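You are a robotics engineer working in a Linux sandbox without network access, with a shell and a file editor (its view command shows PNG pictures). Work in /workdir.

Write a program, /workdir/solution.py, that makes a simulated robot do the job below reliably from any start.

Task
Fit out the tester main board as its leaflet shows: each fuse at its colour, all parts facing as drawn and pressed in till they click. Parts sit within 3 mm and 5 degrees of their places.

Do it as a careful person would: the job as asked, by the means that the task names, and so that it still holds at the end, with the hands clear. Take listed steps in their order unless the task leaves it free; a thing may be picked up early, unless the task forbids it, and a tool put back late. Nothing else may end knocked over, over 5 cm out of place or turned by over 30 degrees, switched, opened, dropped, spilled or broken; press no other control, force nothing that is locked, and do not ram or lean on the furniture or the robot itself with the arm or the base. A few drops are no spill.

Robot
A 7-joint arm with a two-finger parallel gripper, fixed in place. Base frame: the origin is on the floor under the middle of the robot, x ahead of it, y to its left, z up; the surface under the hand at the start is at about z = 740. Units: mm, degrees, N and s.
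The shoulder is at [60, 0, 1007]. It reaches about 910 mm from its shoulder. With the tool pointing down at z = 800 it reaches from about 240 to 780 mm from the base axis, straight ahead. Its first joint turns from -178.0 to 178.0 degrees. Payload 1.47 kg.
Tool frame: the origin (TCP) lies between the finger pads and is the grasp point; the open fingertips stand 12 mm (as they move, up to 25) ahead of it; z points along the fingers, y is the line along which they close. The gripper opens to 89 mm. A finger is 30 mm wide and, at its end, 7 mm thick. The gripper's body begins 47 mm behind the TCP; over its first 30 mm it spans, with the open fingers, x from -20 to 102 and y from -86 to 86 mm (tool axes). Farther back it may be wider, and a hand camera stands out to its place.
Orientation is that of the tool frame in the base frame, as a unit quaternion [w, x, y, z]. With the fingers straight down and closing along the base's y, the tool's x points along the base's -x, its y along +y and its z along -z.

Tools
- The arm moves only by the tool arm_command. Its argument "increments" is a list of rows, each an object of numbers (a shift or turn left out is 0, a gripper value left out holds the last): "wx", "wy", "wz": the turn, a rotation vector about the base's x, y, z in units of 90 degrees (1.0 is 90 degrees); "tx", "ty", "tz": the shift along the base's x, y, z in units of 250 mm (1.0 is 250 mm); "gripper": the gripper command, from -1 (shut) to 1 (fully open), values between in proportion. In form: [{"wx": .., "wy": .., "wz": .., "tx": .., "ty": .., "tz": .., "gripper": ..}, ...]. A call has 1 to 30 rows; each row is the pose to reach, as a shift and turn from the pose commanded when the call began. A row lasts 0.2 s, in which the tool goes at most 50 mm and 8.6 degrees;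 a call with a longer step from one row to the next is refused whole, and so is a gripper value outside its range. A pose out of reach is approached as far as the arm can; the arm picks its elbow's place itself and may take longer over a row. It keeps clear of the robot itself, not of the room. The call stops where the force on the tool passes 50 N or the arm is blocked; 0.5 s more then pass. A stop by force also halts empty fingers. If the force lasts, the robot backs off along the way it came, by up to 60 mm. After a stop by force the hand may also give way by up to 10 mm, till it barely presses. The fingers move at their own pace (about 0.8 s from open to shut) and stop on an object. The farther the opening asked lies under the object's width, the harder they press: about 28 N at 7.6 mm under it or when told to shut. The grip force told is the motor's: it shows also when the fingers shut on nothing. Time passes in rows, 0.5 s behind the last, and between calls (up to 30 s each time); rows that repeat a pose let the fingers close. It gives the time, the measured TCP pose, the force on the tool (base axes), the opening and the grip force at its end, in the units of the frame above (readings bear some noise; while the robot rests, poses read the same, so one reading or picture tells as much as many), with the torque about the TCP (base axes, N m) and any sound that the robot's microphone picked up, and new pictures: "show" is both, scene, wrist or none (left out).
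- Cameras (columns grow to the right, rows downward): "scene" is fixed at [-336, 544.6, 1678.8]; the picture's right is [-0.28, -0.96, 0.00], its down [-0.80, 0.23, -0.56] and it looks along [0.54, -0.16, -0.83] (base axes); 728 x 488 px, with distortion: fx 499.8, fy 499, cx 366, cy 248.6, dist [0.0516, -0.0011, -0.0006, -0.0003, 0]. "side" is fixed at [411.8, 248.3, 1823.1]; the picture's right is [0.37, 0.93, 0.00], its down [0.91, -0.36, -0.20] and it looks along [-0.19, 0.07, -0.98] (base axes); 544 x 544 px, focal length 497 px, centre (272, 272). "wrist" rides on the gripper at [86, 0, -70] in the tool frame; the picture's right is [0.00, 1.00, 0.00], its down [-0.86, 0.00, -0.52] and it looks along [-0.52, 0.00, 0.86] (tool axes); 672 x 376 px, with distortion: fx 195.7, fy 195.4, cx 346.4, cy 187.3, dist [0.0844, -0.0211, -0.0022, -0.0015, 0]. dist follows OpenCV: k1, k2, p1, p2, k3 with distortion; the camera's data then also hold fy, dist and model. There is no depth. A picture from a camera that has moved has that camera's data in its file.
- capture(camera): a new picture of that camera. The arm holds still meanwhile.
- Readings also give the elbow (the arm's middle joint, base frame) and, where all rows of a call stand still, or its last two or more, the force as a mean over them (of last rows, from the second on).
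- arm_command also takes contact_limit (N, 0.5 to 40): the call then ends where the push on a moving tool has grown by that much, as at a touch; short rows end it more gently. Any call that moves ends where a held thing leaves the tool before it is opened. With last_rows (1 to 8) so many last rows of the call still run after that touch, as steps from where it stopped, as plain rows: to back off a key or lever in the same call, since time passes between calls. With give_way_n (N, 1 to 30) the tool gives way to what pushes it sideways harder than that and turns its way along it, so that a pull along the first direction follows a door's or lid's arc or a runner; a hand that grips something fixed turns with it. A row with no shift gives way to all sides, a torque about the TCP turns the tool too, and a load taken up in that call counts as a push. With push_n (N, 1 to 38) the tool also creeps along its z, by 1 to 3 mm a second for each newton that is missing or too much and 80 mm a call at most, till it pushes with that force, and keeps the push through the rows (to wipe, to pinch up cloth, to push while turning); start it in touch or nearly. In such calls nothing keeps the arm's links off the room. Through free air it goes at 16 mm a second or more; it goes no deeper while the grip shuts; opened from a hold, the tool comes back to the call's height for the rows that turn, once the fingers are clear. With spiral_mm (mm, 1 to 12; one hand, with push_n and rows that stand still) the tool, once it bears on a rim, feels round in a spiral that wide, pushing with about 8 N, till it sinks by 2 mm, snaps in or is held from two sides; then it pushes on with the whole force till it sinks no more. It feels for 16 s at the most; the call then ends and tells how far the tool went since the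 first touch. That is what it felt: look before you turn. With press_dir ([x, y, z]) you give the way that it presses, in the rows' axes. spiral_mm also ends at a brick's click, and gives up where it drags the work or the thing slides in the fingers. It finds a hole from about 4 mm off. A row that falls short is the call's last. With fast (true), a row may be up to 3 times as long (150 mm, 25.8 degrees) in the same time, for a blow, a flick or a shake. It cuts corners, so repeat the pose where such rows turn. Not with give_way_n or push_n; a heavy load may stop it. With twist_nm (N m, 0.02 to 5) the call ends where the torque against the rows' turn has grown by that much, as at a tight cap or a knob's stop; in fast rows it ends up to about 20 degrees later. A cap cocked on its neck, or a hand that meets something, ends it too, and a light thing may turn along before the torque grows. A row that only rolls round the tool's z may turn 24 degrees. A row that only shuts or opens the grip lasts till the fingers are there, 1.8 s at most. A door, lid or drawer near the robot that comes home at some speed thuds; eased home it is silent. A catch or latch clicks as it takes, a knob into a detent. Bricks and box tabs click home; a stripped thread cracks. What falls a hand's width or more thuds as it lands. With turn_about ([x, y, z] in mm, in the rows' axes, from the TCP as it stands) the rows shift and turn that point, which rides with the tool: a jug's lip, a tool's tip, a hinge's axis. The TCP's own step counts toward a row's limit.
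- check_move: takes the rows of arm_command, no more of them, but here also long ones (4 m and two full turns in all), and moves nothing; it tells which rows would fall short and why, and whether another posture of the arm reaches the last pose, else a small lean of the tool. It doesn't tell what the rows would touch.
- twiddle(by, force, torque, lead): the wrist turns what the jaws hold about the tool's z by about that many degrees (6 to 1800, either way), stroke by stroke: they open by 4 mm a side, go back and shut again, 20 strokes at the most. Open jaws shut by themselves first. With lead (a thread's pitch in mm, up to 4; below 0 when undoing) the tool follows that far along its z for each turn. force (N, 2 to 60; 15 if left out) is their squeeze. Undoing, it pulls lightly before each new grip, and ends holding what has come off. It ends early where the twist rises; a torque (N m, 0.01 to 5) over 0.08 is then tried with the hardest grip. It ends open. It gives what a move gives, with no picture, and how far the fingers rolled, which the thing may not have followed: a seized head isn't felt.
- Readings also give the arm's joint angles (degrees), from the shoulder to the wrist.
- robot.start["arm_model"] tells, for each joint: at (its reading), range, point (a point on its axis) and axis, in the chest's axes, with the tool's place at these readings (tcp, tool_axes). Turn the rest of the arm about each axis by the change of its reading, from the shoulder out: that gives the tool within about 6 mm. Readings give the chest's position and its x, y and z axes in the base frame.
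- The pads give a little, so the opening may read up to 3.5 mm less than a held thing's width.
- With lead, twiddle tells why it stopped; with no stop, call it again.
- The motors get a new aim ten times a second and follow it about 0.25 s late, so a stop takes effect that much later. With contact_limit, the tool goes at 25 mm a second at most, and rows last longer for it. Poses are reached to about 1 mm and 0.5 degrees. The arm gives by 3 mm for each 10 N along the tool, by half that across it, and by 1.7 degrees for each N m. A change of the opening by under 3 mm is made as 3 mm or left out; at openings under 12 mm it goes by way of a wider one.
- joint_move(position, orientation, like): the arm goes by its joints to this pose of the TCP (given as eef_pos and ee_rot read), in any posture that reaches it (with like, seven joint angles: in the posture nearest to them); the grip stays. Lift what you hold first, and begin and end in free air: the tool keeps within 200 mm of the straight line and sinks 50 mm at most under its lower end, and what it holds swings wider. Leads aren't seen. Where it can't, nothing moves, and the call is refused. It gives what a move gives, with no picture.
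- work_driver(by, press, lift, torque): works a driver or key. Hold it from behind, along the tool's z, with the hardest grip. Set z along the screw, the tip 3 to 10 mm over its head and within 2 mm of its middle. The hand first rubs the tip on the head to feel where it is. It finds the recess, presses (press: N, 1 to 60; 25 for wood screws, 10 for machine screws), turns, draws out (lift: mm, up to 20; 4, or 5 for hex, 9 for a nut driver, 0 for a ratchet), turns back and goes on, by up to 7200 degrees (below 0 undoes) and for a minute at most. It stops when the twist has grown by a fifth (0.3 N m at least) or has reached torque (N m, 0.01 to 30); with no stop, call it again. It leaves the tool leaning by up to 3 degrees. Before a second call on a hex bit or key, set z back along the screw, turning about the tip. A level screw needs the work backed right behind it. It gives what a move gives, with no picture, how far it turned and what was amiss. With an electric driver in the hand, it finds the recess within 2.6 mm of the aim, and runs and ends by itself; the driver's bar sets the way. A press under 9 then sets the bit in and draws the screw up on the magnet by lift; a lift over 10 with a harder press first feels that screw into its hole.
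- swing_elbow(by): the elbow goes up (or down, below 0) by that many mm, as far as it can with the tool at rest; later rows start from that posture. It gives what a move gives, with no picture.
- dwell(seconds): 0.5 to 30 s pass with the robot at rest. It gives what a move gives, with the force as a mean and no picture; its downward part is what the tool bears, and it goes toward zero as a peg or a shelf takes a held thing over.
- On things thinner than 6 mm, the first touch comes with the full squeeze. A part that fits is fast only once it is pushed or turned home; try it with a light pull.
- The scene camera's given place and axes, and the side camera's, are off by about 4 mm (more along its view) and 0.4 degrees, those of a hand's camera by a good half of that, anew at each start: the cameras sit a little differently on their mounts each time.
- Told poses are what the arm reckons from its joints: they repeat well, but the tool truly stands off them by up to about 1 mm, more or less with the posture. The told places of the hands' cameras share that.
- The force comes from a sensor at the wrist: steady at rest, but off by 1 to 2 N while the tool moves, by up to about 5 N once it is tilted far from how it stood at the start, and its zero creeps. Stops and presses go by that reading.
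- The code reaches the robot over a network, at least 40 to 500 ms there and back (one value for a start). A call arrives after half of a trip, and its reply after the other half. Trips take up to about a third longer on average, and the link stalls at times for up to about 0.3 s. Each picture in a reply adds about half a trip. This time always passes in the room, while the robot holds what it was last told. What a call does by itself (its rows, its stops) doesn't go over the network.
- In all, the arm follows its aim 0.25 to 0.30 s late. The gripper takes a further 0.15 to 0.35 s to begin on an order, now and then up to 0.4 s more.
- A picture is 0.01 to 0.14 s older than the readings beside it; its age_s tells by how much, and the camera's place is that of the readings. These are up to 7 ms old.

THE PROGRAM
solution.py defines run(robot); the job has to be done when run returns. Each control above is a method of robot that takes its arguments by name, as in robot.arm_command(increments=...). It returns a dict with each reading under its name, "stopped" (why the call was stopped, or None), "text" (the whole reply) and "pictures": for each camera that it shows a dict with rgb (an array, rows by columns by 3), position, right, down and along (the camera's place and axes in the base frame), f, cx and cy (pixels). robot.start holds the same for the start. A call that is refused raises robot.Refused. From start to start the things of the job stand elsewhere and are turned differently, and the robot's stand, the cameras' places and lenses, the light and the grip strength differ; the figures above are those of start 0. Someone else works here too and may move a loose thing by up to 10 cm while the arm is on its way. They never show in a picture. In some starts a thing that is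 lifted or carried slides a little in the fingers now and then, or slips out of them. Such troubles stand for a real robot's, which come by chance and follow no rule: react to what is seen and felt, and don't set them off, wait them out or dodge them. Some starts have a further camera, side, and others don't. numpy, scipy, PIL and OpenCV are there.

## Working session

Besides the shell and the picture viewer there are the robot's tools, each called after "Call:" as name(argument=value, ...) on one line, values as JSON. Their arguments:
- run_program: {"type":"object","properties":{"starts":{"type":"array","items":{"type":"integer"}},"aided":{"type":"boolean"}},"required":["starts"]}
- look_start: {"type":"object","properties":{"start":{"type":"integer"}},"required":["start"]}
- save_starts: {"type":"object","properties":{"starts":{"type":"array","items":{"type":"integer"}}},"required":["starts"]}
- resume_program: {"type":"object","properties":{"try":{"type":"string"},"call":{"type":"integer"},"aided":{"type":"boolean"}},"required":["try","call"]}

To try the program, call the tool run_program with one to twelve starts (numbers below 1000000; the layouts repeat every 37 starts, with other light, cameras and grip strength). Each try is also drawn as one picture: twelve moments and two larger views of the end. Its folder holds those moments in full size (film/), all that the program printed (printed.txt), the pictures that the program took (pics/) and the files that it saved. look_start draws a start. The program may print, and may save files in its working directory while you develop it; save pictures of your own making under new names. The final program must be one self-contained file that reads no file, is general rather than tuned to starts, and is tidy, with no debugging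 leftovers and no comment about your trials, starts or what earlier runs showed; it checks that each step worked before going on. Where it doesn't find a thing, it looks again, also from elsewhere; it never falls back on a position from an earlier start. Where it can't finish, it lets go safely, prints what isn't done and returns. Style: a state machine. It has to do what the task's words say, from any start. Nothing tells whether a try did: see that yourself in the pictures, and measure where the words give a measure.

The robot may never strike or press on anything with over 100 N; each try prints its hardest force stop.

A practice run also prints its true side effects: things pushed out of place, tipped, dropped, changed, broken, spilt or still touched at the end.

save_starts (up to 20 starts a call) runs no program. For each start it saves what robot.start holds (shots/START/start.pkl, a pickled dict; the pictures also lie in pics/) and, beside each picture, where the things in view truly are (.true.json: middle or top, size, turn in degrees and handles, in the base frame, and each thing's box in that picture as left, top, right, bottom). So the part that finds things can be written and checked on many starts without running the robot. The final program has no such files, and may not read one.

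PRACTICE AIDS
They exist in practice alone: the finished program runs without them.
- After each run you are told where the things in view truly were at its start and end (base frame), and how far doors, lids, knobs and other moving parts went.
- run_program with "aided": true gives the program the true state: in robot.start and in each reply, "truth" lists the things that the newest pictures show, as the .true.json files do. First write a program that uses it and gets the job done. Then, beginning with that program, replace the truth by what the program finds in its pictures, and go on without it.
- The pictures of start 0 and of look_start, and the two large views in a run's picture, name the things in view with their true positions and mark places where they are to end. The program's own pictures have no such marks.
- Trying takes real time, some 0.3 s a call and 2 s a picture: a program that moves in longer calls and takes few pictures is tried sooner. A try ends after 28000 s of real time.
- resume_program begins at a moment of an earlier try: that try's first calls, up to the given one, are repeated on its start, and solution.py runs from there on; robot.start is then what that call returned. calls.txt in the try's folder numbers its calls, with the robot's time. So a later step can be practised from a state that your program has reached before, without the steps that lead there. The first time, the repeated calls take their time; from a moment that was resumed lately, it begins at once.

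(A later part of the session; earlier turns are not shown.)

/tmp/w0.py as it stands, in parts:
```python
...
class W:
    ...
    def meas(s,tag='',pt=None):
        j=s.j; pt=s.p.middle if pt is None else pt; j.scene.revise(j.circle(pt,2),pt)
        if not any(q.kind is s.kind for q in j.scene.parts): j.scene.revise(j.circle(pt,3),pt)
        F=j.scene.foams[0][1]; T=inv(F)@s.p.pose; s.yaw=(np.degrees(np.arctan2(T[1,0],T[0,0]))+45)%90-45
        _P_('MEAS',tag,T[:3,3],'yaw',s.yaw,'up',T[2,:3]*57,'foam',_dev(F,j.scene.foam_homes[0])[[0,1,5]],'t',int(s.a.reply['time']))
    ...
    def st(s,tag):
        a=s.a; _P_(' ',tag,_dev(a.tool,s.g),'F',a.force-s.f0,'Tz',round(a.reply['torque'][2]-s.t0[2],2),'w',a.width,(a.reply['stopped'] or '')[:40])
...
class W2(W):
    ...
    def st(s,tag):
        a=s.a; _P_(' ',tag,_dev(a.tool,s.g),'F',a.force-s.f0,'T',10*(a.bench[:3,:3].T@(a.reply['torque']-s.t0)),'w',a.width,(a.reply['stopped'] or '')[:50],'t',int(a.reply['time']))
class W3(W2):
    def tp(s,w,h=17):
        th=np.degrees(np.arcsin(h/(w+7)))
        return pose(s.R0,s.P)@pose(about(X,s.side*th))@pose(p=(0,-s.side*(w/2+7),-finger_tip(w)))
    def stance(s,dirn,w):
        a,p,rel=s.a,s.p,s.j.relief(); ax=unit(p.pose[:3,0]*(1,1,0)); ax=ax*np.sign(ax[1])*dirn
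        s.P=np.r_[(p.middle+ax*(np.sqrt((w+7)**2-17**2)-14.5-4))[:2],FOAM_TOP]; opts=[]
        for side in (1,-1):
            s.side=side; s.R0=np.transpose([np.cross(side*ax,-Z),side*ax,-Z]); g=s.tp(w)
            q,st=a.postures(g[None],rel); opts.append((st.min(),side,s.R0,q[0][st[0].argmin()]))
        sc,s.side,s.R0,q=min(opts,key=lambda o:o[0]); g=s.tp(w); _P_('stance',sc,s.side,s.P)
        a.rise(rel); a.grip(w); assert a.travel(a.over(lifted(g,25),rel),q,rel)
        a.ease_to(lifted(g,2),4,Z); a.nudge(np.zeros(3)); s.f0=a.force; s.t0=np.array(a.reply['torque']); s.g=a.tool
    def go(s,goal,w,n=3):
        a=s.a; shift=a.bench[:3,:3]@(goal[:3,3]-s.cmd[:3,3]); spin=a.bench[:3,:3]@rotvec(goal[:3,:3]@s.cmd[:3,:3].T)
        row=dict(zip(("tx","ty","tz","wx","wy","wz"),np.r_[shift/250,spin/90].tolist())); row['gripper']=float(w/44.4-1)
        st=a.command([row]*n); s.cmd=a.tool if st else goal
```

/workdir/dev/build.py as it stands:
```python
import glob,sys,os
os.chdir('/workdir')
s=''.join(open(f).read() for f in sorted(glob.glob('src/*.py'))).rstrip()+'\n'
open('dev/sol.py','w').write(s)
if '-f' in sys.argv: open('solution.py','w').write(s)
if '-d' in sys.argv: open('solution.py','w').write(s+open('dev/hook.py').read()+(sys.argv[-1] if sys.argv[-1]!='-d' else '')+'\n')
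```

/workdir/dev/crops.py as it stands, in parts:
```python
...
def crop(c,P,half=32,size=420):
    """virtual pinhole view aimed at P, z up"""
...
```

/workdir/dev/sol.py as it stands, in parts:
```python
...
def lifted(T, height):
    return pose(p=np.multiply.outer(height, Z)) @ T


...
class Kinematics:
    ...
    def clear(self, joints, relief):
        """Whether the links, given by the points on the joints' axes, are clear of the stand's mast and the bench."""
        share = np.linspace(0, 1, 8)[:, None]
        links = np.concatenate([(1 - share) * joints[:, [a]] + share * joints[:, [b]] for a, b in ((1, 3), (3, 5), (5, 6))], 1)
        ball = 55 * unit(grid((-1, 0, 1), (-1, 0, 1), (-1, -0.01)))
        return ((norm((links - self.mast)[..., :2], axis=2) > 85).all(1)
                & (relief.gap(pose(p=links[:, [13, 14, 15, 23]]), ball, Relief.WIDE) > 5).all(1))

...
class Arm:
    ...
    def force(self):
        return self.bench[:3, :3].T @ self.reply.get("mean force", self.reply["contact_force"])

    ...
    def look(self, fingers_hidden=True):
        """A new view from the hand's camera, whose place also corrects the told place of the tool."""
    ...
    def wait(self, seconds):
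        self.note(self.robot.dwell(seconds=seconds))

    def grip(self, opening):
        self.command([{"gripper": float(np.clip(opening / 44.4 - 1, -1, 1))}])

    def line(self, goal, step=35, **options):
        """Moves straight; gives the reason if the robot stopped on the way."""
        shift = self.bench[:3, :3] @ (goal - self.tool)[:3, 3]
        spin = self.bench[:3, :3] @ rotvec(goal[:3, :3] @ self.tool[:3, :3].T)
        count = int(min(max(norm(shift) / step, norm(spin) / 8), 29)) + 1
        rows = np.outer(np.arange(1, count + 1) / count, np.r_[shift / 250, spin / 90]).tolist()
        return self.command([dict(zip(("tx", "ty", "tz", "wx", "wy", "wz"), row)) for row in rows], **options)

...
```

Call:
run_program(starts=[118,112,75,81])

```text
start 118: the program ran to its end; ended at 354 s after 114 calls; force stops 0; side effects: none; picture: runs/049_start118/film.png
truly, at the start (base frame, mm): load module middle [556.0, 337.0, 752.0], turned 135.0 degrees; load module middle [482.0, 98.0, 754.0], turned 88.0 degrees; load module middle [721.0, 250.0, 754.0], turned -129.0 degrees; load module middle [486.0, 213.0, 756.0], turned -169.0 degrees; blue relay middle [306.0, 633.0, 751.0], turned -139.0 degrees; blue relay middle [393.0, 212.0, 751.0], turned -144.0 degrees; blue relay middle [52.0, 516.0, 751.0], turned -41.0 degrees; blue relay middle [179.0, 640.0, 751.0], turned 126.0 degrees; green blade fuse middle [195.0, 367.0, 744.0], turned 146.0 degrees; red blade fuse middle [169.0, 549.0, 765.0], turned 51.0 degrees; yellow blade fuse middle [290.0, 475.0, 750.0], turned 32.0 degrees; orange blade fuse middle [158.0, 612.0, 744.0], turned 7.0 degrees; green terminal block middle [563.0, 272.0, 747.0], turned -54.0 degrees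; green terminal block middle [657.0, 283.0, 747.0], turned 55.0 degrees; green terminal block middle [370.0, 251.0, 755.0], turned 46.0 degrees; green terminal block middle [649.0, 68.0, 747.0], turned -161.0 degrees
truly, at the end (base frame, mm): load module middle [556.0, 337.0, 752.0], turned 135.0 degrees; load module middle [482.0, 98.0, 754.0], turned 88.0 degrees; load module middle [721.0, 250.0, 754.0], turned -129.0 degrees; load module middle [486.0, 213.0, 756.0], turned -169.0 degrees; blue relay middle [306.0, 633.0, 751.0], turned -139.0 degrees; blue relay middle [393.0, 212.0, 751.0], turned -144.0 degrees; blue relay middle [52.0, 516.0, 751.0], turned -41.0 degrees; blue relay middle [179.0, 640.0, 751.0], turned 126.0 degrees; green blade fuse middle [195.0, 367.0, 744.0], turned 146.0 degrees; red blade fuse middle [174.0, 530.0, 765.0], turned 46.0 degrees; yellow blade fuse middle [290.0, 470.0, 751.0], turned 45.0 degrees; orange blade fuse middle [158.0, 612.0, 744.0], turned 7.0 degrees; green terminal block middle [563.0, 272.0, 747.0], turned -54.0 degrees; green terminal block middle [657.0, 283.0, 747.0], turned 55.0 degrees; green terminal block middle [370.0, 251.0, 755.0], turned 46.0 degrees; green terminal block middle [649.0, 68.0, 747.0], turned -161.0 degrees
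5.9,-1.5,0.1] w 76.2  t 224
     wait [-4.4,6.6,-21.2,1.9,0.3,0.3] F [0.6,-0.6,21.6] T [6.0,-1.6,0.0] w 76.2  t 230
  W72 [-4.4,6.6,-21.2,1.9,0.3,0.3] F [0.6,-0.5,21.6] T [5.9,-1.3,0.1] w 76.2  t 232
     wait [-4.4,6.7,-21.2,1.9,0.3,0.3] F [0.5,-0.4,21.5] T [5.4,-1.5,0.2] w 76.2  t 238
  W72 [-4.4,6.7,-21.2,1.9,0.3,0.3] F [0.5,-0.3,21.5] T [5.5,-1.3,0.2] w 76.2  t 240
     wait [-4.6,6.5,-21.2,1.9,0.3,0.3] F [0.5,-0.2,21.5] T [5.7,-1.6,0.1] w 76.2  t 246
  W72 [-4.6,6.5,-21.2,1.9,0.3,0.3] F [0.5,-0.1,21.4] T [5.9,-1.5,0.1] w 76.2  t 248
     wait [-4.6,6.5,-21.2,1.9,0.3,0.3] F [0.4,-0.0,21.3] T [6.0,-1.5,0.2] w 76.2  t 254
  W72 [-4.1,6.6,-21.2,1.9,0.3,0.3] F [0.4,0.0,21.3] T [5.8,-1.5,0.1] w 76.2  t 256
     wait [-4.2,6.7,-21.2,1.9,0.3,0.3] F [0.4,0.1,21.3] T [5.6,-1.2,0.3] w 76.2  t 262
  W72 [-4.2,6.7,-21.2,1.9,0.3,0.3] F [0.3,0.2,21.4] T [5.7,-1.6,0.2] w 76.2  t 264
     wait [-4.2,6.7,-21.2,1.9,0.3,0.3] F [0.3,0.2,21.3] T [5.9,-1.5,0.1] w 76.2  t 270
  W72 [-4.1,6.6,-21.3,2.1,0.4,0.3] F [0.1,0.6,22.0] T [6.4,-1.5,0.0] w 76.2  t 272
     wait [-4.2,6.7,-21.3,2.1,0.4,0.3] F [0.1,0.6,22.0] T [6.2,-1.7,0.1] w 76.2  t 278
  W72 [-4.2,6.7,-21.3,2.1,0.4,0.3] F [0.1,0.7,22.0] T [6.4,-1.7,0.1] w 76.2  t 280
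     wait [-4.2,6.7,-21.3,2.1,0.4,0.3] F [0.2,0.7,21.9] T [6.4,-1.3,0.2] w 76.2  t 285
  W72 [-4.2,6.7,-21.3,2.1,0.4,0.3] F [0.2,0.7,21.9] T [6.4,-1.5,0.1] w 76.2  t 287
     wait [-4.2,6.7,-21.3,2.1,0.4,0.3] F [0.2,0.7,21.8] T [6.4,-1.8,0.0] w 76.2  t 293
  W72 [-4.2,6.7,-21.3,2.1,0.4,0.3] F [0.1,0.8,21.9] T [6.4,-1.5,0.2] w 76.2  t 295
     wait [-4.1,6.7,-21.3,2.1,0.4,0.3] F [0.1,0.8,21.8] T [6.6,-1.5,0.1] w 76.2  t 301
  W72 [-4.5,7.0,-21.4,2.1,0.4,0.3] F [0.1,0.9,21.8] T [6.2,-1.8,0.2] w 76.2  t 304
     wait [-4.5,7.0,-21.4,2.1,0.4,0.3] F [0.1,1.0,21.8] T [6.5,-1.3,0.3] w 76.2  t 310
  W72 [-4.5,7.0,-21.4,2.1,0.4,0.3] F [0.1,1.0,21.8] T [6.2,-1.3,0.4] w 76.2  t 312
     wait [-4.5,7.0,-21.4,2.1,0.4,0.3] F [0.2,1.0,21.8] T [6.1,-1.4,0.4] w 76.2  t 317
  W72 [-4.5,7.0,-21.4,2.1,0.4,0.3] F [0.2,1.1,21.8] T [6.4,-1.6,0.3] w 76.2  t 319
     wait [-4.5,7.0,-21.4,2.1,0.4,0.3] F [0.1,1.2,21.9] T [6.4,-1.5,0.2] w 76.2  t 325
  W72 [-4.5,7.0,-21.4,2.1,0.4,0.3] F [-0.0,1.2,21.8] T [6.3,-1.6,0.2] w 76.2  t 327
     wait [-4.5,7.0,-21.4,2.1,0.4,0.3] F [-0.0,1.2,21.8] T [6.3,-1.9,0.1] w 76.2  t 333
  back [-1.2,0.5,4.6,0.1,0.1,0.5] F [0.1,-0.0,-0.1] T [0.2,-0.2,-0.1] w 84.8  t 340
MEAS end [-43.6,-2.5,5.8] yaw 6.0 up [1.1,-0.6,57.0] foam [17.1,-15.1,-5.5] t 352

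start 112: the program ran to its end; ended at 322 s after 114 calls; force stops 0; side effects: none; picture: runs/049_start112/film.png
truly, at the start (base frame, mm): load module middle [697.0, 373.0, 754.0], turned 45.0 degrees; load module middle [547.0, 410.0, 754.0], turned -148.0 degrees; load module middle [672.0, 245.0, 754.0], turned 60.0 degrees; load module middle [359.0, 380.0, 754.0], turned -124.0 degrees; blue relay middle [327.0, 783.0, 751.0], turned 78.0 degrees; blue relay middle [105.0, 677.0, 751.0], turned 135.0 degrees; blue relay middle [250.0, 495.0, 751.0], turned -10.0 degrees; blue relay middle [317.0, 633.0, 760.0], turned 172.0 degrees; green blade fuse middle [194.0, 531.0, 744.0], turned -30.0 degrees; red blade fuse middle [71.0, 651.0, 744.0], turned -45.0 degrees; yellow blade fuse middle [231.0, 646.0, 765.0], turned -45.0 degrees; orange blade fuse middle [172.0, 661.0, 765.0], turned -128.0 degrees; green terminal block middle [551.0, 169.0, 747.0], turned 85.0 degrees; green terminal block middle [465.0, 519.0, 768.0], turned 38.0 degrees; green terminal block middle [389.0, 316.0, 747.0], turned 162.0 degrees; green terminal block middle [496.0, 389.0, 759.0], turned 142.0 degrees
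truly, at the end (base frame, mm): load module middle [697.0, 373.0, 754.0], turned 45.0 degrees; load module middle [547.0, 410.0, 754.0], turned -148.0 degrees; load module middle [672.0, 245.0, 754.0], turned 60.0 degrees; load module middle [359.0, 380.0, 754.0], turned -124.0 degrees; blue relay middle [327.0, 783.0, 751.0], turned 78.0 degrees; blue relay middle [105.0, 677.0, 751.0], turned 135.0 degrees; blue relay middle [250.0, 495.0, 751.0], turned -10.0 degrees; blue relay middle [304.0, 624.0, 757.0], turned -135.0 degrees; green blade fuse middle [194.0, 530.0, 744.0], turned -30.0 degrees; red blade fuse middle [71.0, 651.0, 744.0], turned -45.0 degrees; yellow blade fuse middle [237.0, 620.0, 765.0], turned -51.0 degrees; orange blade fuse middle [178.0, 640.0, 765.0], turned -135.0 degrees; green terminal block middle [551.0, 169.0, 747.0], turned 85.0 degrees; green terminal block middle [465.0, 519.0, 768.0], turned 38.0 degrees; green terminal block middle [389.0, 316.0, 747.0], turned 162.0 degrees; green terminal block middle [496.0, 389.0, 759.0], turned 142.0 degrees
 w 77.5  t 204
     wait [-3.5,8.0,-22.4,2.6,0.7,0.6] F [1.0,0.1,22.3] T [5.5,-0.3,0.2] w 77.5  t 210
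  W72 [-3.4,7.8,-22.2,2.4,0.8,0.7] F [-0.1,1.0,21.2] T [5.8,0.0,0.2] w 77.2  t 212
     wait [-3.4,7.8,-22.2,2.5,0.7,0.7] F [-0.4,1.2,20.9] T [5.4,-0.3,-0.1] w 77.2  t 217
  W72 [-3.4,7.8,-22.2,2.5,0.7,0.7] F [-0.4,1.2,20.9] T [5.4,-0.4,0.0] w 77.2  t 219
     wait [-3.4,7.8,-22.2,2.6,0.6,0.8] F [-0.4,1.3,20.9] T [5.4,-0.2,0.1] w 77.2  t 225
  W72 [-3.4,8.1,-22.4,2.5,0.7,0.8] F [1.1,-0.2,22.3] T [5.0,-0.5,0.2] w 77.5  t 226
     wait [-3.5,8.2,-22.4,2.4,0.7,0.7] F [1.1,-0.1,22.2] T [5.1,-0.1,0.2] w 77.5  t 232
  W72 [-3.5,8.3,-22.5,2.4,0.7,0.7] F [1.0,-0.1,22.2] T [5.1,-0.4,0.2] w 77.5  t 234
     wait [-3.4,8.3,-22.5,2.4,0.7,0.7] F [1.0,-0.0,22.2] T [5.2,-0.1,0.3] w 77.5  t 240
  W72 [-3.5,8.4,-22.5,2.4,0.7,0.7] F [1.0,0.1,22.2] T [5.2,-0.5,0.1] w 77.5  t 241
     wait [-3.5,8.4,-22.5,2.6,0.6,0.7] F [0.9,0.2,22.1] T [5.4,-0.3,0.1] w 77.5  t 247
  W72 [-3.5,8.4,-22.5,2.6,0.6,0.7] F [0.9,0.3,22.1] T [5.3,-0.3,0.1] w 77.5  t 249
     wait [-3.5,8.5,-22.5,2.6,0.6,0.7] F [0.9,0.3,22.0] T [5.5,-0.3,0.0] w 77.5  t 254
  W72 [-3.5,8.4,-22.5,2.6,0.6,0.7] F [0.3,0.5,22.0] T [5.8,-0.4,-0.1] w 77.5  t 256
     wait [-3.5,8.4,-22.5,2.6,0.6,0.7] F [-0.1,0.8,21.9] T [5.9,-0.1,-0.1] w 77.5  t 262
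  W72 [-3.5,8.4,-22.5,2.6,0.6,0.7] F [-0.1,0.8,21.8] T [5.4,-0.2,0.1] w 77.5  t 263
     wait [-3.5,8.6,-22.5,2.6,0.6,0.7] F [-0.1,0.9,21.8] T [6.0,-0.3,0.0] w 77.2  t 269
  W72 [-3.5,8.6,-22.5,2.6,0.6,0.7] F [-0.1,0.9,21.9] T [5.7,-0.2,0.0] w 77.2  t 271
     wait [-3.5,8.6,-22.5,2.6,0.6,0.7] F [-0.1,0.9,21.8] T [6.1,-0.4,0.0] w 77.2  t 276
  W72 [-3.5,8.5,-22.5,2.6,0.6,0.7] F [-0.2,0.9,21.8] T [5.8,-0.3,-0.2] w 77.2  t 278
     wait [-3.5,8.5,-22.5,2.6,0.6,0.7] F [-0.2,1.0,21.7] T [6.0,-0.5,0.1] w 77.2  t 284
  W72 [-3.5,8.5,-22.5,2.6,0.6,0.7] F [-0.2,1.0,21.7] T [5.7,-0.1,0.2] w 77.2  t 286
     wait [-3.7,8.7,-22.6,2.6,0.6,0.7] F [-0.3,1.1,21.7] T [6.0,-0.6,0.0] w 77.2  t 291
  W72 [-3.7,8.7,-22.6,2.5,0.7,0.7] F [-0.3,1.2,21.7] T [5.9,-0.3,0.0] w 77.2  t 293
     wait [-3.7,8.8,-22.6,2.5,0.7,0.7] F [-0.3,1.1,21.7] T [5.8,-0.6,0.2] w 77.2  t 299
  W72 [-3.7,8.8,-22.6,2.7,0.7,0.7] F [-0.3,1.2,21.7] T [5.7,-0.3,0.2] w 77.2  t 300
     wait [-3.7,8.8,-22.6,2.7,0.7,0.7] F [-0.3,1.2,21.7] T [5.9,-0.3,0.1] w 77.2  t 306
  back [0.3,1.0,0.4,0.2,-0.2,0.6] F [0.1,-0.0,-0.4] T [0.4,0.1,0.1] w 86.7  t 311
MEAS end [-20.6,-25.4,6.4] yaw 6.8 up [1.2,0.5,57.0] foam [21.5,-10.2,-6.2] t 321

start 75: the program crashed; ended at 14 s after 12 calls; force stops 0; side effects: none; picture: runs/049_start75/film.png
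truly, at the start (base frame, mm): load module middle [697.0, 373.0, 754.0], turned 45.0 degrees; load module middle [547.0, 410.0, 754.0], turned -148.0 degrees; load module middle [672.0, 245.0, 754.0], turned 60.0 degrees; load module middle [359.0, 380.0, 754.0], turned -124.0 degrees; blue relay middle [327.0, 783.0, 751.0], turned 78.0 degrees; blue relay middle [105.0, 677.0, 751.0], turned 135.0 degrees; blue relay middle [250.0, 495.0, 751.0], turned -10.0 degrees; blue relay middle [317.0, 633.0, 760.0], turned 172.0 degrees; green blade fuse middle [194.0, 531.0, 744.0], turned -30.0 degrees; red blade fuse middle [71.0, 651.0, 744.0], turned -45.0 degrees; yellow blade fuse middle [231.0, 646.0, 765.0], turned -45.0 degrees; orange blade fuse middle [172.0, 661.0, 765.0], turned -128.0 degrees; green terminal block middle [551.0, 169.0, 747.0], turned 85.0 degrees; green terminal block middle [465.0, 519.0, 768.0], turned 38.0 degrees; green terminal block middle [389.0, 316.0, 747.0], turned 162.0 degrees; green terminal block middle [496.0, 389.0, 759.0], turned 142.0 degrees
truly, at the end (base frame, mm): load module middle [697.0, 373.0, 754.0], turned 45.0 degrees; load module middle [547.0, 410.0, 754.0], turned -148.0 degrees; load module middle [672.0, 245.0, 754.0], turned 60.0 degrees; load module middle [359.0, 380.0, 754.0], turned -124.0 degrees; blue relay middle [327.0, 783.0, 751.0], turned 78.0 degrees; blue relay middle [105.0, 677.0, 751.0], turned 135.0 degrees; blue relay middle [250.0, 495.0, 751.0], turned -10.0 degrees; blue relay middle [317.0, 633.0, 760.0], turned 172.0 degrees; green blade fuse middle [194.0, 531.0, 744.0], turned -30.0 degrees; red blade fuse middle [71.0, 651.0, 744.0], turned -45.0 degrees; yellow blade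 fuse middle [231.0, 646.0, 765.0], turned -45.0 degrees; orange blade fuse middle [172.0, 661.0, 765.0], turned -128.0 degrees; green terminal block middle [551.0, 169.0, 747.0], turned 85.0 degrees; green terminal block middle [465.0, 519.0, 768.0], turned 38.0 degrees; green terminal block middle [389.0, 316.0, 747.0], turned 162.0 degrees; green terminal block middle [496.0, 389.0, 759.0], turned 142.0 degrees
MEAS start [-20.7,-22.9,7.1] yaw 5.7 up [0.7,-0.7,57.0] foam [0.4,0.1,-0.0] t 8
stance inf 1 [-280.7,11.3,6.0]
Traceback (most recent call last):
  File "solution.py", line 2366, in run
    W_=72; w.stance(-1 if w.n in (118,112) else 1,W_); w.cmd=a.tool; w.st('stance'); dz=0
           ~~~~~~~~^^^^^^^^^^^^^^^^^^^^^^^^^^^^^^^^^^
  File "solution.py", line 2358, in stance
    a.rise(rel); a.grip(w); assert a.travel(a.over(lifted(g,25),rel),q,rel)
                                   ~~~~~~~~^^^^^^^^^^^^^^^^^^^^^^^^^^^^^^^^
AssertionError

start 81: the program ran to its end; ended at 326 s after 114 calls; force stops 0; side effects: none; picture: runs/049_start81/film.png
truly, at the start (base frame, mm): load module middle [556.0, 337.0, 752.0], turned 135.0 degrees; load module middle [482.0, 98.0, 754.0], turned 88.0 degrees; load module middle [721.0, 250.0, 754.0], turned -129.0 degrees; load module middle [486.0, 213.0, 756.0], turned -169.0 degrees; blue relay middle [306.0, 633.0, 751.0], turned -138.0 degrees; blue relay middle [393.0, 212.0, 751.0], turned -144.0 degrees; blue relay middle [52.0, 516.0, 751.0], turned -41.0 degrees; blue relay middle [179.0, 640.0, 751.0], turned 126.0 degrees; green blade fuse middle [195.0, 367.0, 744.0], turned 146.0 degrees; red blade fuse middle [169.0, 549.0, 765.0], turned 51.0 degrees; yellow blade fuse middle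 [290.0, 475.0, 750.0], turned 32.0 degrees; orange blade fuse middle [158.0, 612.0, 744.0], turned 7.0 degrees; green terminal block middle [563.0, 272.0, 747.0], turned -54.0 degrees; green terminal block middle [657.0, 283.0, 747.0], turned 55.0 degrees; green terminal block middle [370.0, 251.0, 755.0], turned 46.0 degrees; green terminal block middle [649.0, 68.0, 747.0], turned -161.0 degrees
truly, at the end (base frame, mm): load module middle [556.0, 337.0, 752.0], turned 135.0 degrees; load module middle [482.0, 98.0, 754.0], turned 88.0 degrees; load module middle [721.0, 250.0, 754.0], turned -129.0 degrees; load module middle [486.0, 213.0, 756.0], turned -169.0 degrees; blue relay middle [306.0, 633.0, 751.0], turned -138.0 degrees; blue relay middle [393.0, 212.0, 751.0], turned -144.0 degrees; blue relay middle [52.0, 516.0, 751.0], turned -41.0 degrees; blue relay middle [179.0, 640.0, 751.0], turned 126.0 degrees; green blade fuse middle [195.0, 367.0, 744.0], turned 146.0 degrees; red blade fuse middle [166.0, 570.0, 765.0], turned 45.0 degrees; yellow blade fuse middle [290.0, 475.0, 750.0], turned 32.0 degrees; orange blade fuse middle [158.0, 612.0, 744.0], turned 7.0 degrees; green terminal block middle [563.0, 272.0, 747.0], turned -54.0 degrees; green terminal block middle [657.0, 283.0, 747.0], turned 55.0 degrees; green terminal block middle [370.0, 251.0, 755.0], turned 46.0 degrees; green terminal block middle [649.0, 68.0, 747.0], turned -161.0 degrees
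0.6] F [5.3,-3.5,23.0] T [-7.6,-2.5,2.2] w 76.4  t 212
  W72 [1.3,1.2,-19.5,-0.6,0.0,0.6] F [4.9,-2.8,21.5] T [-7.1,-2.6,2.5] w 75.9  t 213
     wait [1.3,1.2,-19.5,-0.6,0.0,0.6] F [4.9,-2.8,21.5] T [-6.9,-2.5,2.2] w 75.9  t 219
  W72 [1.3,1.2,-19.5,-0.6,0.0,0.6] F [4.9,-2.8,21.5] T [-6.9,-2.6,2.3] w 75.9  t 221
     wait [1.3,1.2,-19.5,-0.6,0.0,0.6] F [4.9,-2.9,21.5] T [-7.0,-2.5,2.3] w 75.9  t 226
  W72 [1.3,1.1,-19.5,-0.6,0.0,0.6] F [4.9,-2.9,21.5] T [-7.1,-2.5,2.3] w 75.9  t 228
     wait [1.3,1.1,-19.5,-0.6,0.0,0.5] F [4.9,-2.9,21.5] T [-7.3,-2.5,2.2] w 75.9  t 234
  W72 [1.3,1.2,-19.6,-0.6,0.0,0.5] F [5.0,-2.9,21.5] T [-7.0,-2.5,2.1] w 75.9  t 236
     wait [1.4,1.1,-19.6,-0.6,0.0,0.5] F [5.0,-3.0,21.5] T [-7.3,-2.3,2.0] w 75.9  t 242
  W72 [1.4,1.1,-19.6,-0.6,0.0,0.5] F [5.0,-3.0,21.4] T [-7.1,-2.5,1.9] w 75.9  t 243
     wait [1.4,1.1,-19.6,-0.6,0.0,0.5] F [5.0,-3.0,21.5] T [-7.2,-2.5,2.2] w 75.9  t 249
  W72 [1.4,1.2,-19.7,-0.7,-0.0,0.5] F [5.0,-4.7,23.1] T [-7.5,-2.7,1.7] w 75.9  t 251
     wait [1.4,1.2,-19.7,-0.7,-0.0,0.5] F [5.0,-4.7,23.0] T [-7.7,-2.8,1.8] w 75.9  t 257
  W72 [1.4,1.2,-19.7,-0.7,-0.0,0.5] F [5.0,-4.6,23.0] T [-7.6,-2.8,1.6] w 75.9  t 258
     wait [1.4,1.2,-19.7,-0.7,-0.0,0.5] F [4.9,-4.6,23.1] T [-7.4,-2.8,1.7] w 75.9  t 264
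  W72 [1.4,1.2,-19.6,-0.7,-0.0,0.5] F [4.6,-4.2,21.7] T [-6.9,-2.5,1.7] w 75.9  t 266
     wait [1.4,1.2,-19.6,-0.7,-0.0,0.5] F [4.5,-4.2,21.7] T [-7.0,-2.6,1.5] w 75.9  t 272
  W72 [1.4,1.2,-19.6,-0.7,-0.0,0.5] F [4.5,-4.2,21.7] T [-7.2,-2.8,1.6] w 75.9  t 273
     wait [1.4,1.2,-19.6,-0.7,-0.0,0.5] F [4.5,-4.2,21.7] T [-7.1,-2.8,1.6] w 75.9  t 279
  W72 [1.3,1.3,-19.7,-0.7,-0.0,0.5] F [4.5,-4.1,21.7] T [-7.3,-2.8,1.5] w 75.9  t 281
     wait [1.3,1.3,-19.7,-0.7,-0.0,0.5] F [4.5,-4.2,21.7] T [-7.0,-2.8,1.5] w 75.9  t 287
  W72 [1.3,1.3,-19.7,-0.7,-0.0,0.5] F [4.5,-4.2,21.8] T [-6.9,-2.8,1.5] w 75.9  t 288
     wait [1.3,1.3,-19.7,-0.7,-0.0,0.5] F [4.5,-4.1,21.8] T [-7.1,-2.7,1.4] w 75.9  t 294
  W72 [1.3,1.3,-19.7,-0.7,-0.0,0.5] F [4.4,-4.1,21.7] T [-7.1,-2.9,1.5] w 75.9  t 296
     wait [1.3,1.3,-19.7,-0.7,-0.0,0.5] F [4.5,-4.0,21.7] T [-7.4,-2.7,1.4] w 75.9  t 302
  W72 [1.3,1.3,-19.7,-0.7,-0.0,0.5] F [4.4,-4.0,21.7] T [-7.2,-2.7,1.5] w 75.9  t 303
     wait [1.3,1.3,-19.7,-0.7,-0.0,0.5] F [4.4,-4.0,21.6] T [-7.4,-2.7,1.5] w 75.9  t 309
  back [1.1,-1.0,10.3,0.2,0.2,0.1] F [-0.4,-0.2,-0.5] T [0.1,-0.7,-0.2] w 86.5  t 314
MEAS end [-27.0,-0.8,3.2] yaw 6.3 up [0.0,-56.9,3.3] foam [-17.5,6.5,-6.5] t 325
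```

```bash
cd /workdir && head -24 runs/049_start118/printed.txt | cut -c1-150; head -20 runs/049_start112/printed.txt | cut -c1-150; python3 - <<'E'
from PIL import Image
import glob
ims=[]
for s in (118,112,81):
    fs=sorted(glob.glob(f'runs/049_start{s}/pics/*_wrist.png'),key=lambda f:int(f.split('/')[-1].split('_')[0]))
    ims+=[Image.open(f).crop((136,100,556,360)) for f in (fs[4],fs[5],fs[-3])]
c=Image.new('RGB',(1260,780))
for i,m in enumerate(ims): c.paste(m,(420*(i%3),260*(i//3)))
c.save('/tmp/a.png')
E
```

```text
MEAS start [-43.7,-3.4,7.0] yaw 6.5 up [0.1,-0.1,57.0] foam [0.3,0.1,0.0] t 13
stance 0.1 -1 [-291.6,-85.2,6.0]
  stance [0.0,0.0,0.0,0.0,0.0,0.0] F [0.0,0.0,0.0] T [0.0,0.0,0.0] w 72.0  t 28
  W72 [-0.3,0.1,-2.7,-0.2,-0.0,0.5] F [0.2,-0.4,2.8] T [-1.7,-0.7,-0.1] w 72.3  t 29
  W72 [-0.1,-0.1,-3.4,-0.4,-0.1,0.5] F [1.0,-1.7,5.7] T [-2.9,-1.2,-0.1] w 73.0  t 31
  W72 [-0.4,-1.1,-4.6,-0.8,-0.1,0.6] F [3.0,-4.4,9.8] T [-4.6,-1.3,0.3] w 73.6  t 33
     wait [-0.4,-1.1,-4.6,-0.8,-0.1,0.6] F [3.1,-4.6,9.8] T [-4.5,-1.3,0.5] w 73.6  t 39
  W72 [-0.4,-2.2,-5.9,-0.9,-0.1,0.8] F [4.5,-6.7,12.3] T [-5.9,-1.5,1.0] w 74.2  t 41
     wait [-0.3,-2.3,-5.9,-0.9,-0.1,0.8] F [4.2,-6.8,12.1] T [-5.6,-1.6,1.0] w 74.2  t 47
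  W72 [-0.1,-1.0,-12.6,-0.1,0.1,0.9] F [-0.9,0.1,5.3] T [-1.6,-1.1,-0.1] w 73.6  t 49
     wait [-0.7,-1.7,-13.9,-0.3,-0.1,0.5] F [-1.0,-1.5,3.6] T [-0.8,-0.5,-0.5] w 73.6  t 55
  W72 [-1.9,-1.6,-15.8,-0.2,0.1,0.5] F [-2.0,-2.2,3.9] T [-0.9,-0.6,-0.8] w 73.9  t 57
     wait [-1.9,-1.6,-15.8,-0.2,0.1,0.5] F [-2.5,-2.1,3.7] T [-0.5,-0.9,-0.9] w 73.9  t 63
  W72 [-0.7,-0.7,-18.7,-0.2,-0.0,0.5] F [-1.7,-2.1,3.5] T [-0.6,-0.8,-0.4] w 73.9  t 65
     wait [-1.0,-0.7,-18.6,-0.2,-0.0,0.5] F [-1.7,-0.9,3.0] T [-0.4,-0.6,-0.4] w 73.9  t 71
  W72 [-1.1,-0.8,-19.1,0.1,-0.0,0.5] F [-0.5,-3.0,6.8] T [0.3,-1.1,-0.4] w 73.9  t 73
     wait [-1.1,-0.8,-19.1,0.1,-0.0,0.5] F [-0.4,-3.0,7.0] T [0.0,-1.4,-0.5] w 73.9  t 79
  W72 [-1.2,-0.7,-19.7,0.2,0.0,0.5] F [1.2,-5.0,11.6] T [-0.1,-1.4,-0.4] w 74.9  t 81
     wait [-1.3,-0.6,-19.7,0.2,0.0,0.5] F [1.2,-4.9,11.5] T [-0.3,-1.1,-0.3] w 74.9  t 87
  W72 [-1.7,-0.0,-19.8,0.6,-0.0,0.5] F [2.9,-5.8,14.3] T [0.6,-1.1,-0.5] w 74.9  t 89
     wait [-2.2,1.3,-19.9,0.9,0.1,0.4] F [1.2,-3.6,13.8] T [1.6,-0.9,-0.6] w 74.2  t 95
  W72 [-2.2,1.6,-20.2,1.1,0.2,0.4] F [0.5,-3.5,15.6] T [2.3,-1.5,-0.7] w 74.9  t 97
     wait [-2.3,2.7,-20.2,1.3,0.2,0.4] F [0.0,-2.3,15.2] T [3.0,-1.1,-0.5] w 74.9  t 103
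  W72 [-2.3,2.7,-20.5,1.4,0.2,0.4] F [0.7,-2.3,16.6] T [3.5,-1.5,-0.5] w 74.9  t 105
MEAS start [-20.5,-22.6,6.6] yaw 6.2 up [-0.2,-0.2,57.0] foam [0.4,0.1,0.0] t 9
stance 0.0 -1 [-268.6,-104.3,6.0]
  stance [0.0,0.0,0.0,0.0,0.0,0.0] F [0.0,0.0,0.0] T [0.0,0.0,0.0] w 72.1  t 22
  W72 [0.1,-0.4,-4.0,0.2,-0.2,0.6] F [-0.5,-0.0,2.4] T [-0.7,0.1,-0.1] w 72.1  t 24
  W72 [0.1,-0.7,-4.5,0.3,-0.1,0.6] F [0.5,-2.1,5.7] T [-2.3,-0.6,-0.2] w 72.8  t 25
  W72 [0.1,-1.4,-5.8,0.1,-0.2,0.6] F [2.1,-4.7,9.5] T [-4.2,-0.9,0.2] w 73.4  t 27
     wait [0.1,-1.4,-5.8,0.0,-0.2,0.7] F [2.1,-4.9,9.6] T [-4.5,-0.4,0.7] w 73.4  t 33
  W72 [0.2,-2.3,-6.8,-0.2,-0.2,0.9] F [3.7,-6.8,11.9] T [-5.4,-0.9,0.8] w 74.5  t 34
     wait [0.2,-2.3,-6.8,-0.2,-0.2,0.9] F [3.4,-6.8,11.6] T [-5.7,-0.9,1.0] w 74.5  t 40
  W72 [0.4,-0.1,-12.7,0.4,-0.2,1.0] F [-0.1,-1.1,7.4] T [1.8,-1.3,2.4] w 74.1  t 42
     wait [0.1,-1.3,-14.4,0.3,-0.2,0.9] F [-0.9,-1.0,3.7] T [-0.3,-0.4,-0.3] w 73.4  t 47
  W72 [0.4,-0.6,-16.6,0.5,-0.3,1.3] F [-1.3,-1.5,4.0] T [-1.1,-0.2,-0.1] w 73.4  t 49
     wait [0.4,-0.8,-17.1,0.4,-0.1,0.7] F [-0.8,-1.3,3.4] T [-0.6,-0.6,-0.3] w 73.4  t 55
  W72 [0.0,-0.9,-19.0,0.3,-0.2,0.8] F [-0.4,-2.8,4.1] T [-0.7,-0.4,-0.2] w 74.5  t 57
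     wait [0.0,-0.9,-19.0,0.3,-0.2,0.8] F [-0.5,-2.7,4.0] T [-0.9,-0.5,-0.4] w 74.5  t 62
  W72 [0.0,-0.9,-19.5,0.4,-0.1,0.8] F [1.2,-4.6,7.3] T [-1.0,-0.7,-0.5] w 74.8  t 64
     wait [0.0,-0.9,-19.5,0.4,-0.1,0.8] F [1.3,-4.7,7.4] T [-1.2,-0.4,-0.3] w 74.8  t 70
  W72 [0.2,-0.9,-19.7,0.5,-0.1,0.8] F [1.3,-4.9,9.3] T [-1.5,-0.4,-0.3] w 75.1  t 71
     wait [0.1,-0.8,-19.7,0.5,-0.1,0.8] F [1.2,-4.8,9.3] T [-1.0,-0.3,-0.4] w 75.1  t 77
  W72 [-0.2,-0.1,-20.2,0.7,0.0,0.7] F [2.1,-6.0,12.1] T [-0.8,-0.1,-0.5] w 75.5  t 79
```

View /tmp/a.png

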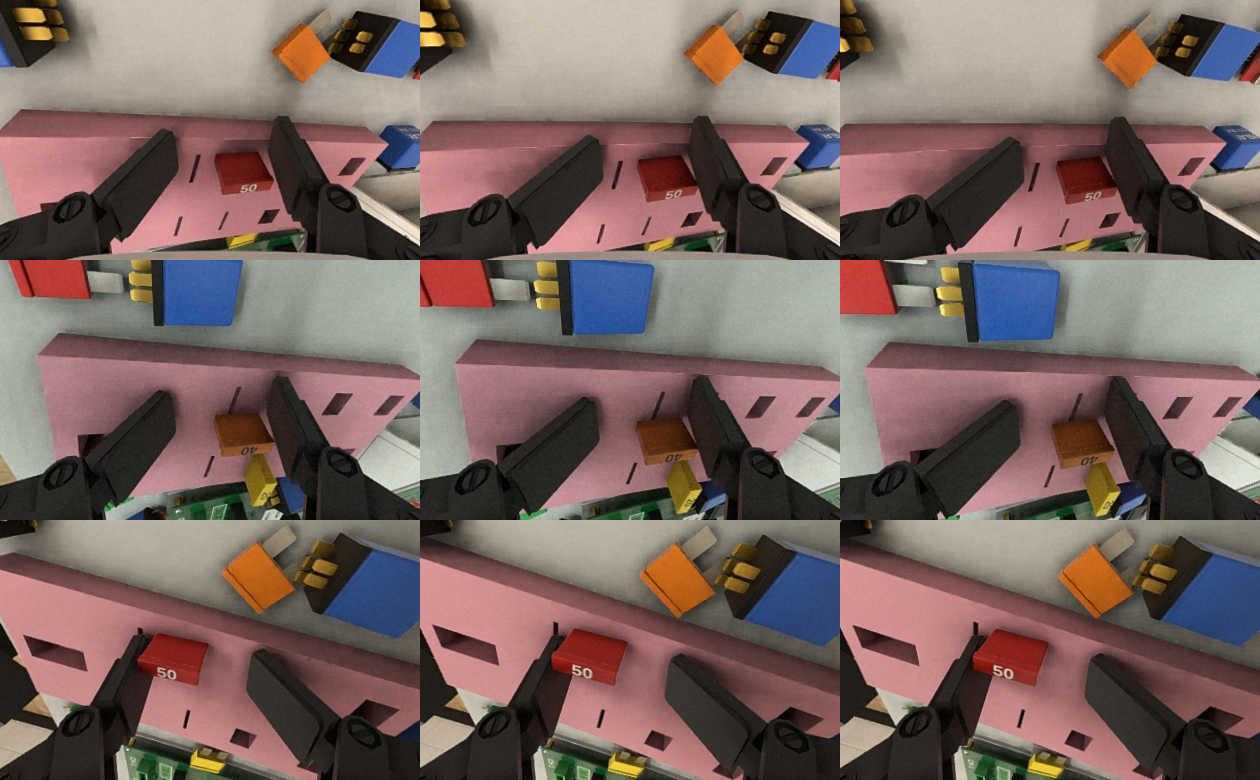

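```bash
cd /workdir; sed -i 's/def tp(s,w,h=17)/def tp(s,w,h=15)/; s/-17\*\*2)-14.5-4/-15**2)-14.5-4/' /tmp/w0.py
cat > /tmp/w1.py <<'E'
def run(robot):
    w=W3(robot,{118:'044_start118',112:'047_start112',75:'040_start75',81:'048_start81'}); a=w.a; w.meas('start')
    W_=54 if w.n in (118,112) else 45; w.stance(1 if w.n==81 else -1,W_); w.cmd=a.tool; dz=0
    for i in range(14):
        want=9 if i<2 else 16
        for k in range(6):
            f=a.force[2]-w.f0[2]
            if abs(f-want)<3.5: break
            dz+=np.clip((f-want)/4,-2.5,2); w.go(lifted(w.tp(W_),dz),W_,3)
        if a.width<W_+2: W_-=3.2
        if W_<20: break
        w.go(lifted(w.tp(W_),dz),W_,6); w.st(f'W{W_:.0f}')
        if i>0 and not a.reply['stopped']: a.wait(12); w.st('   wait')
        if i%2: a.look()
    a.line(lifted(a.tool,2),2); a.grip(a.width+10); a.line(lifted(a.tool,40),8); w.meas('end')
_J.clear()
E
python3 dev/build.py -d "$(cat /tmp/w0.py /tmp/w1.py)"
```

```text
(no output)
```

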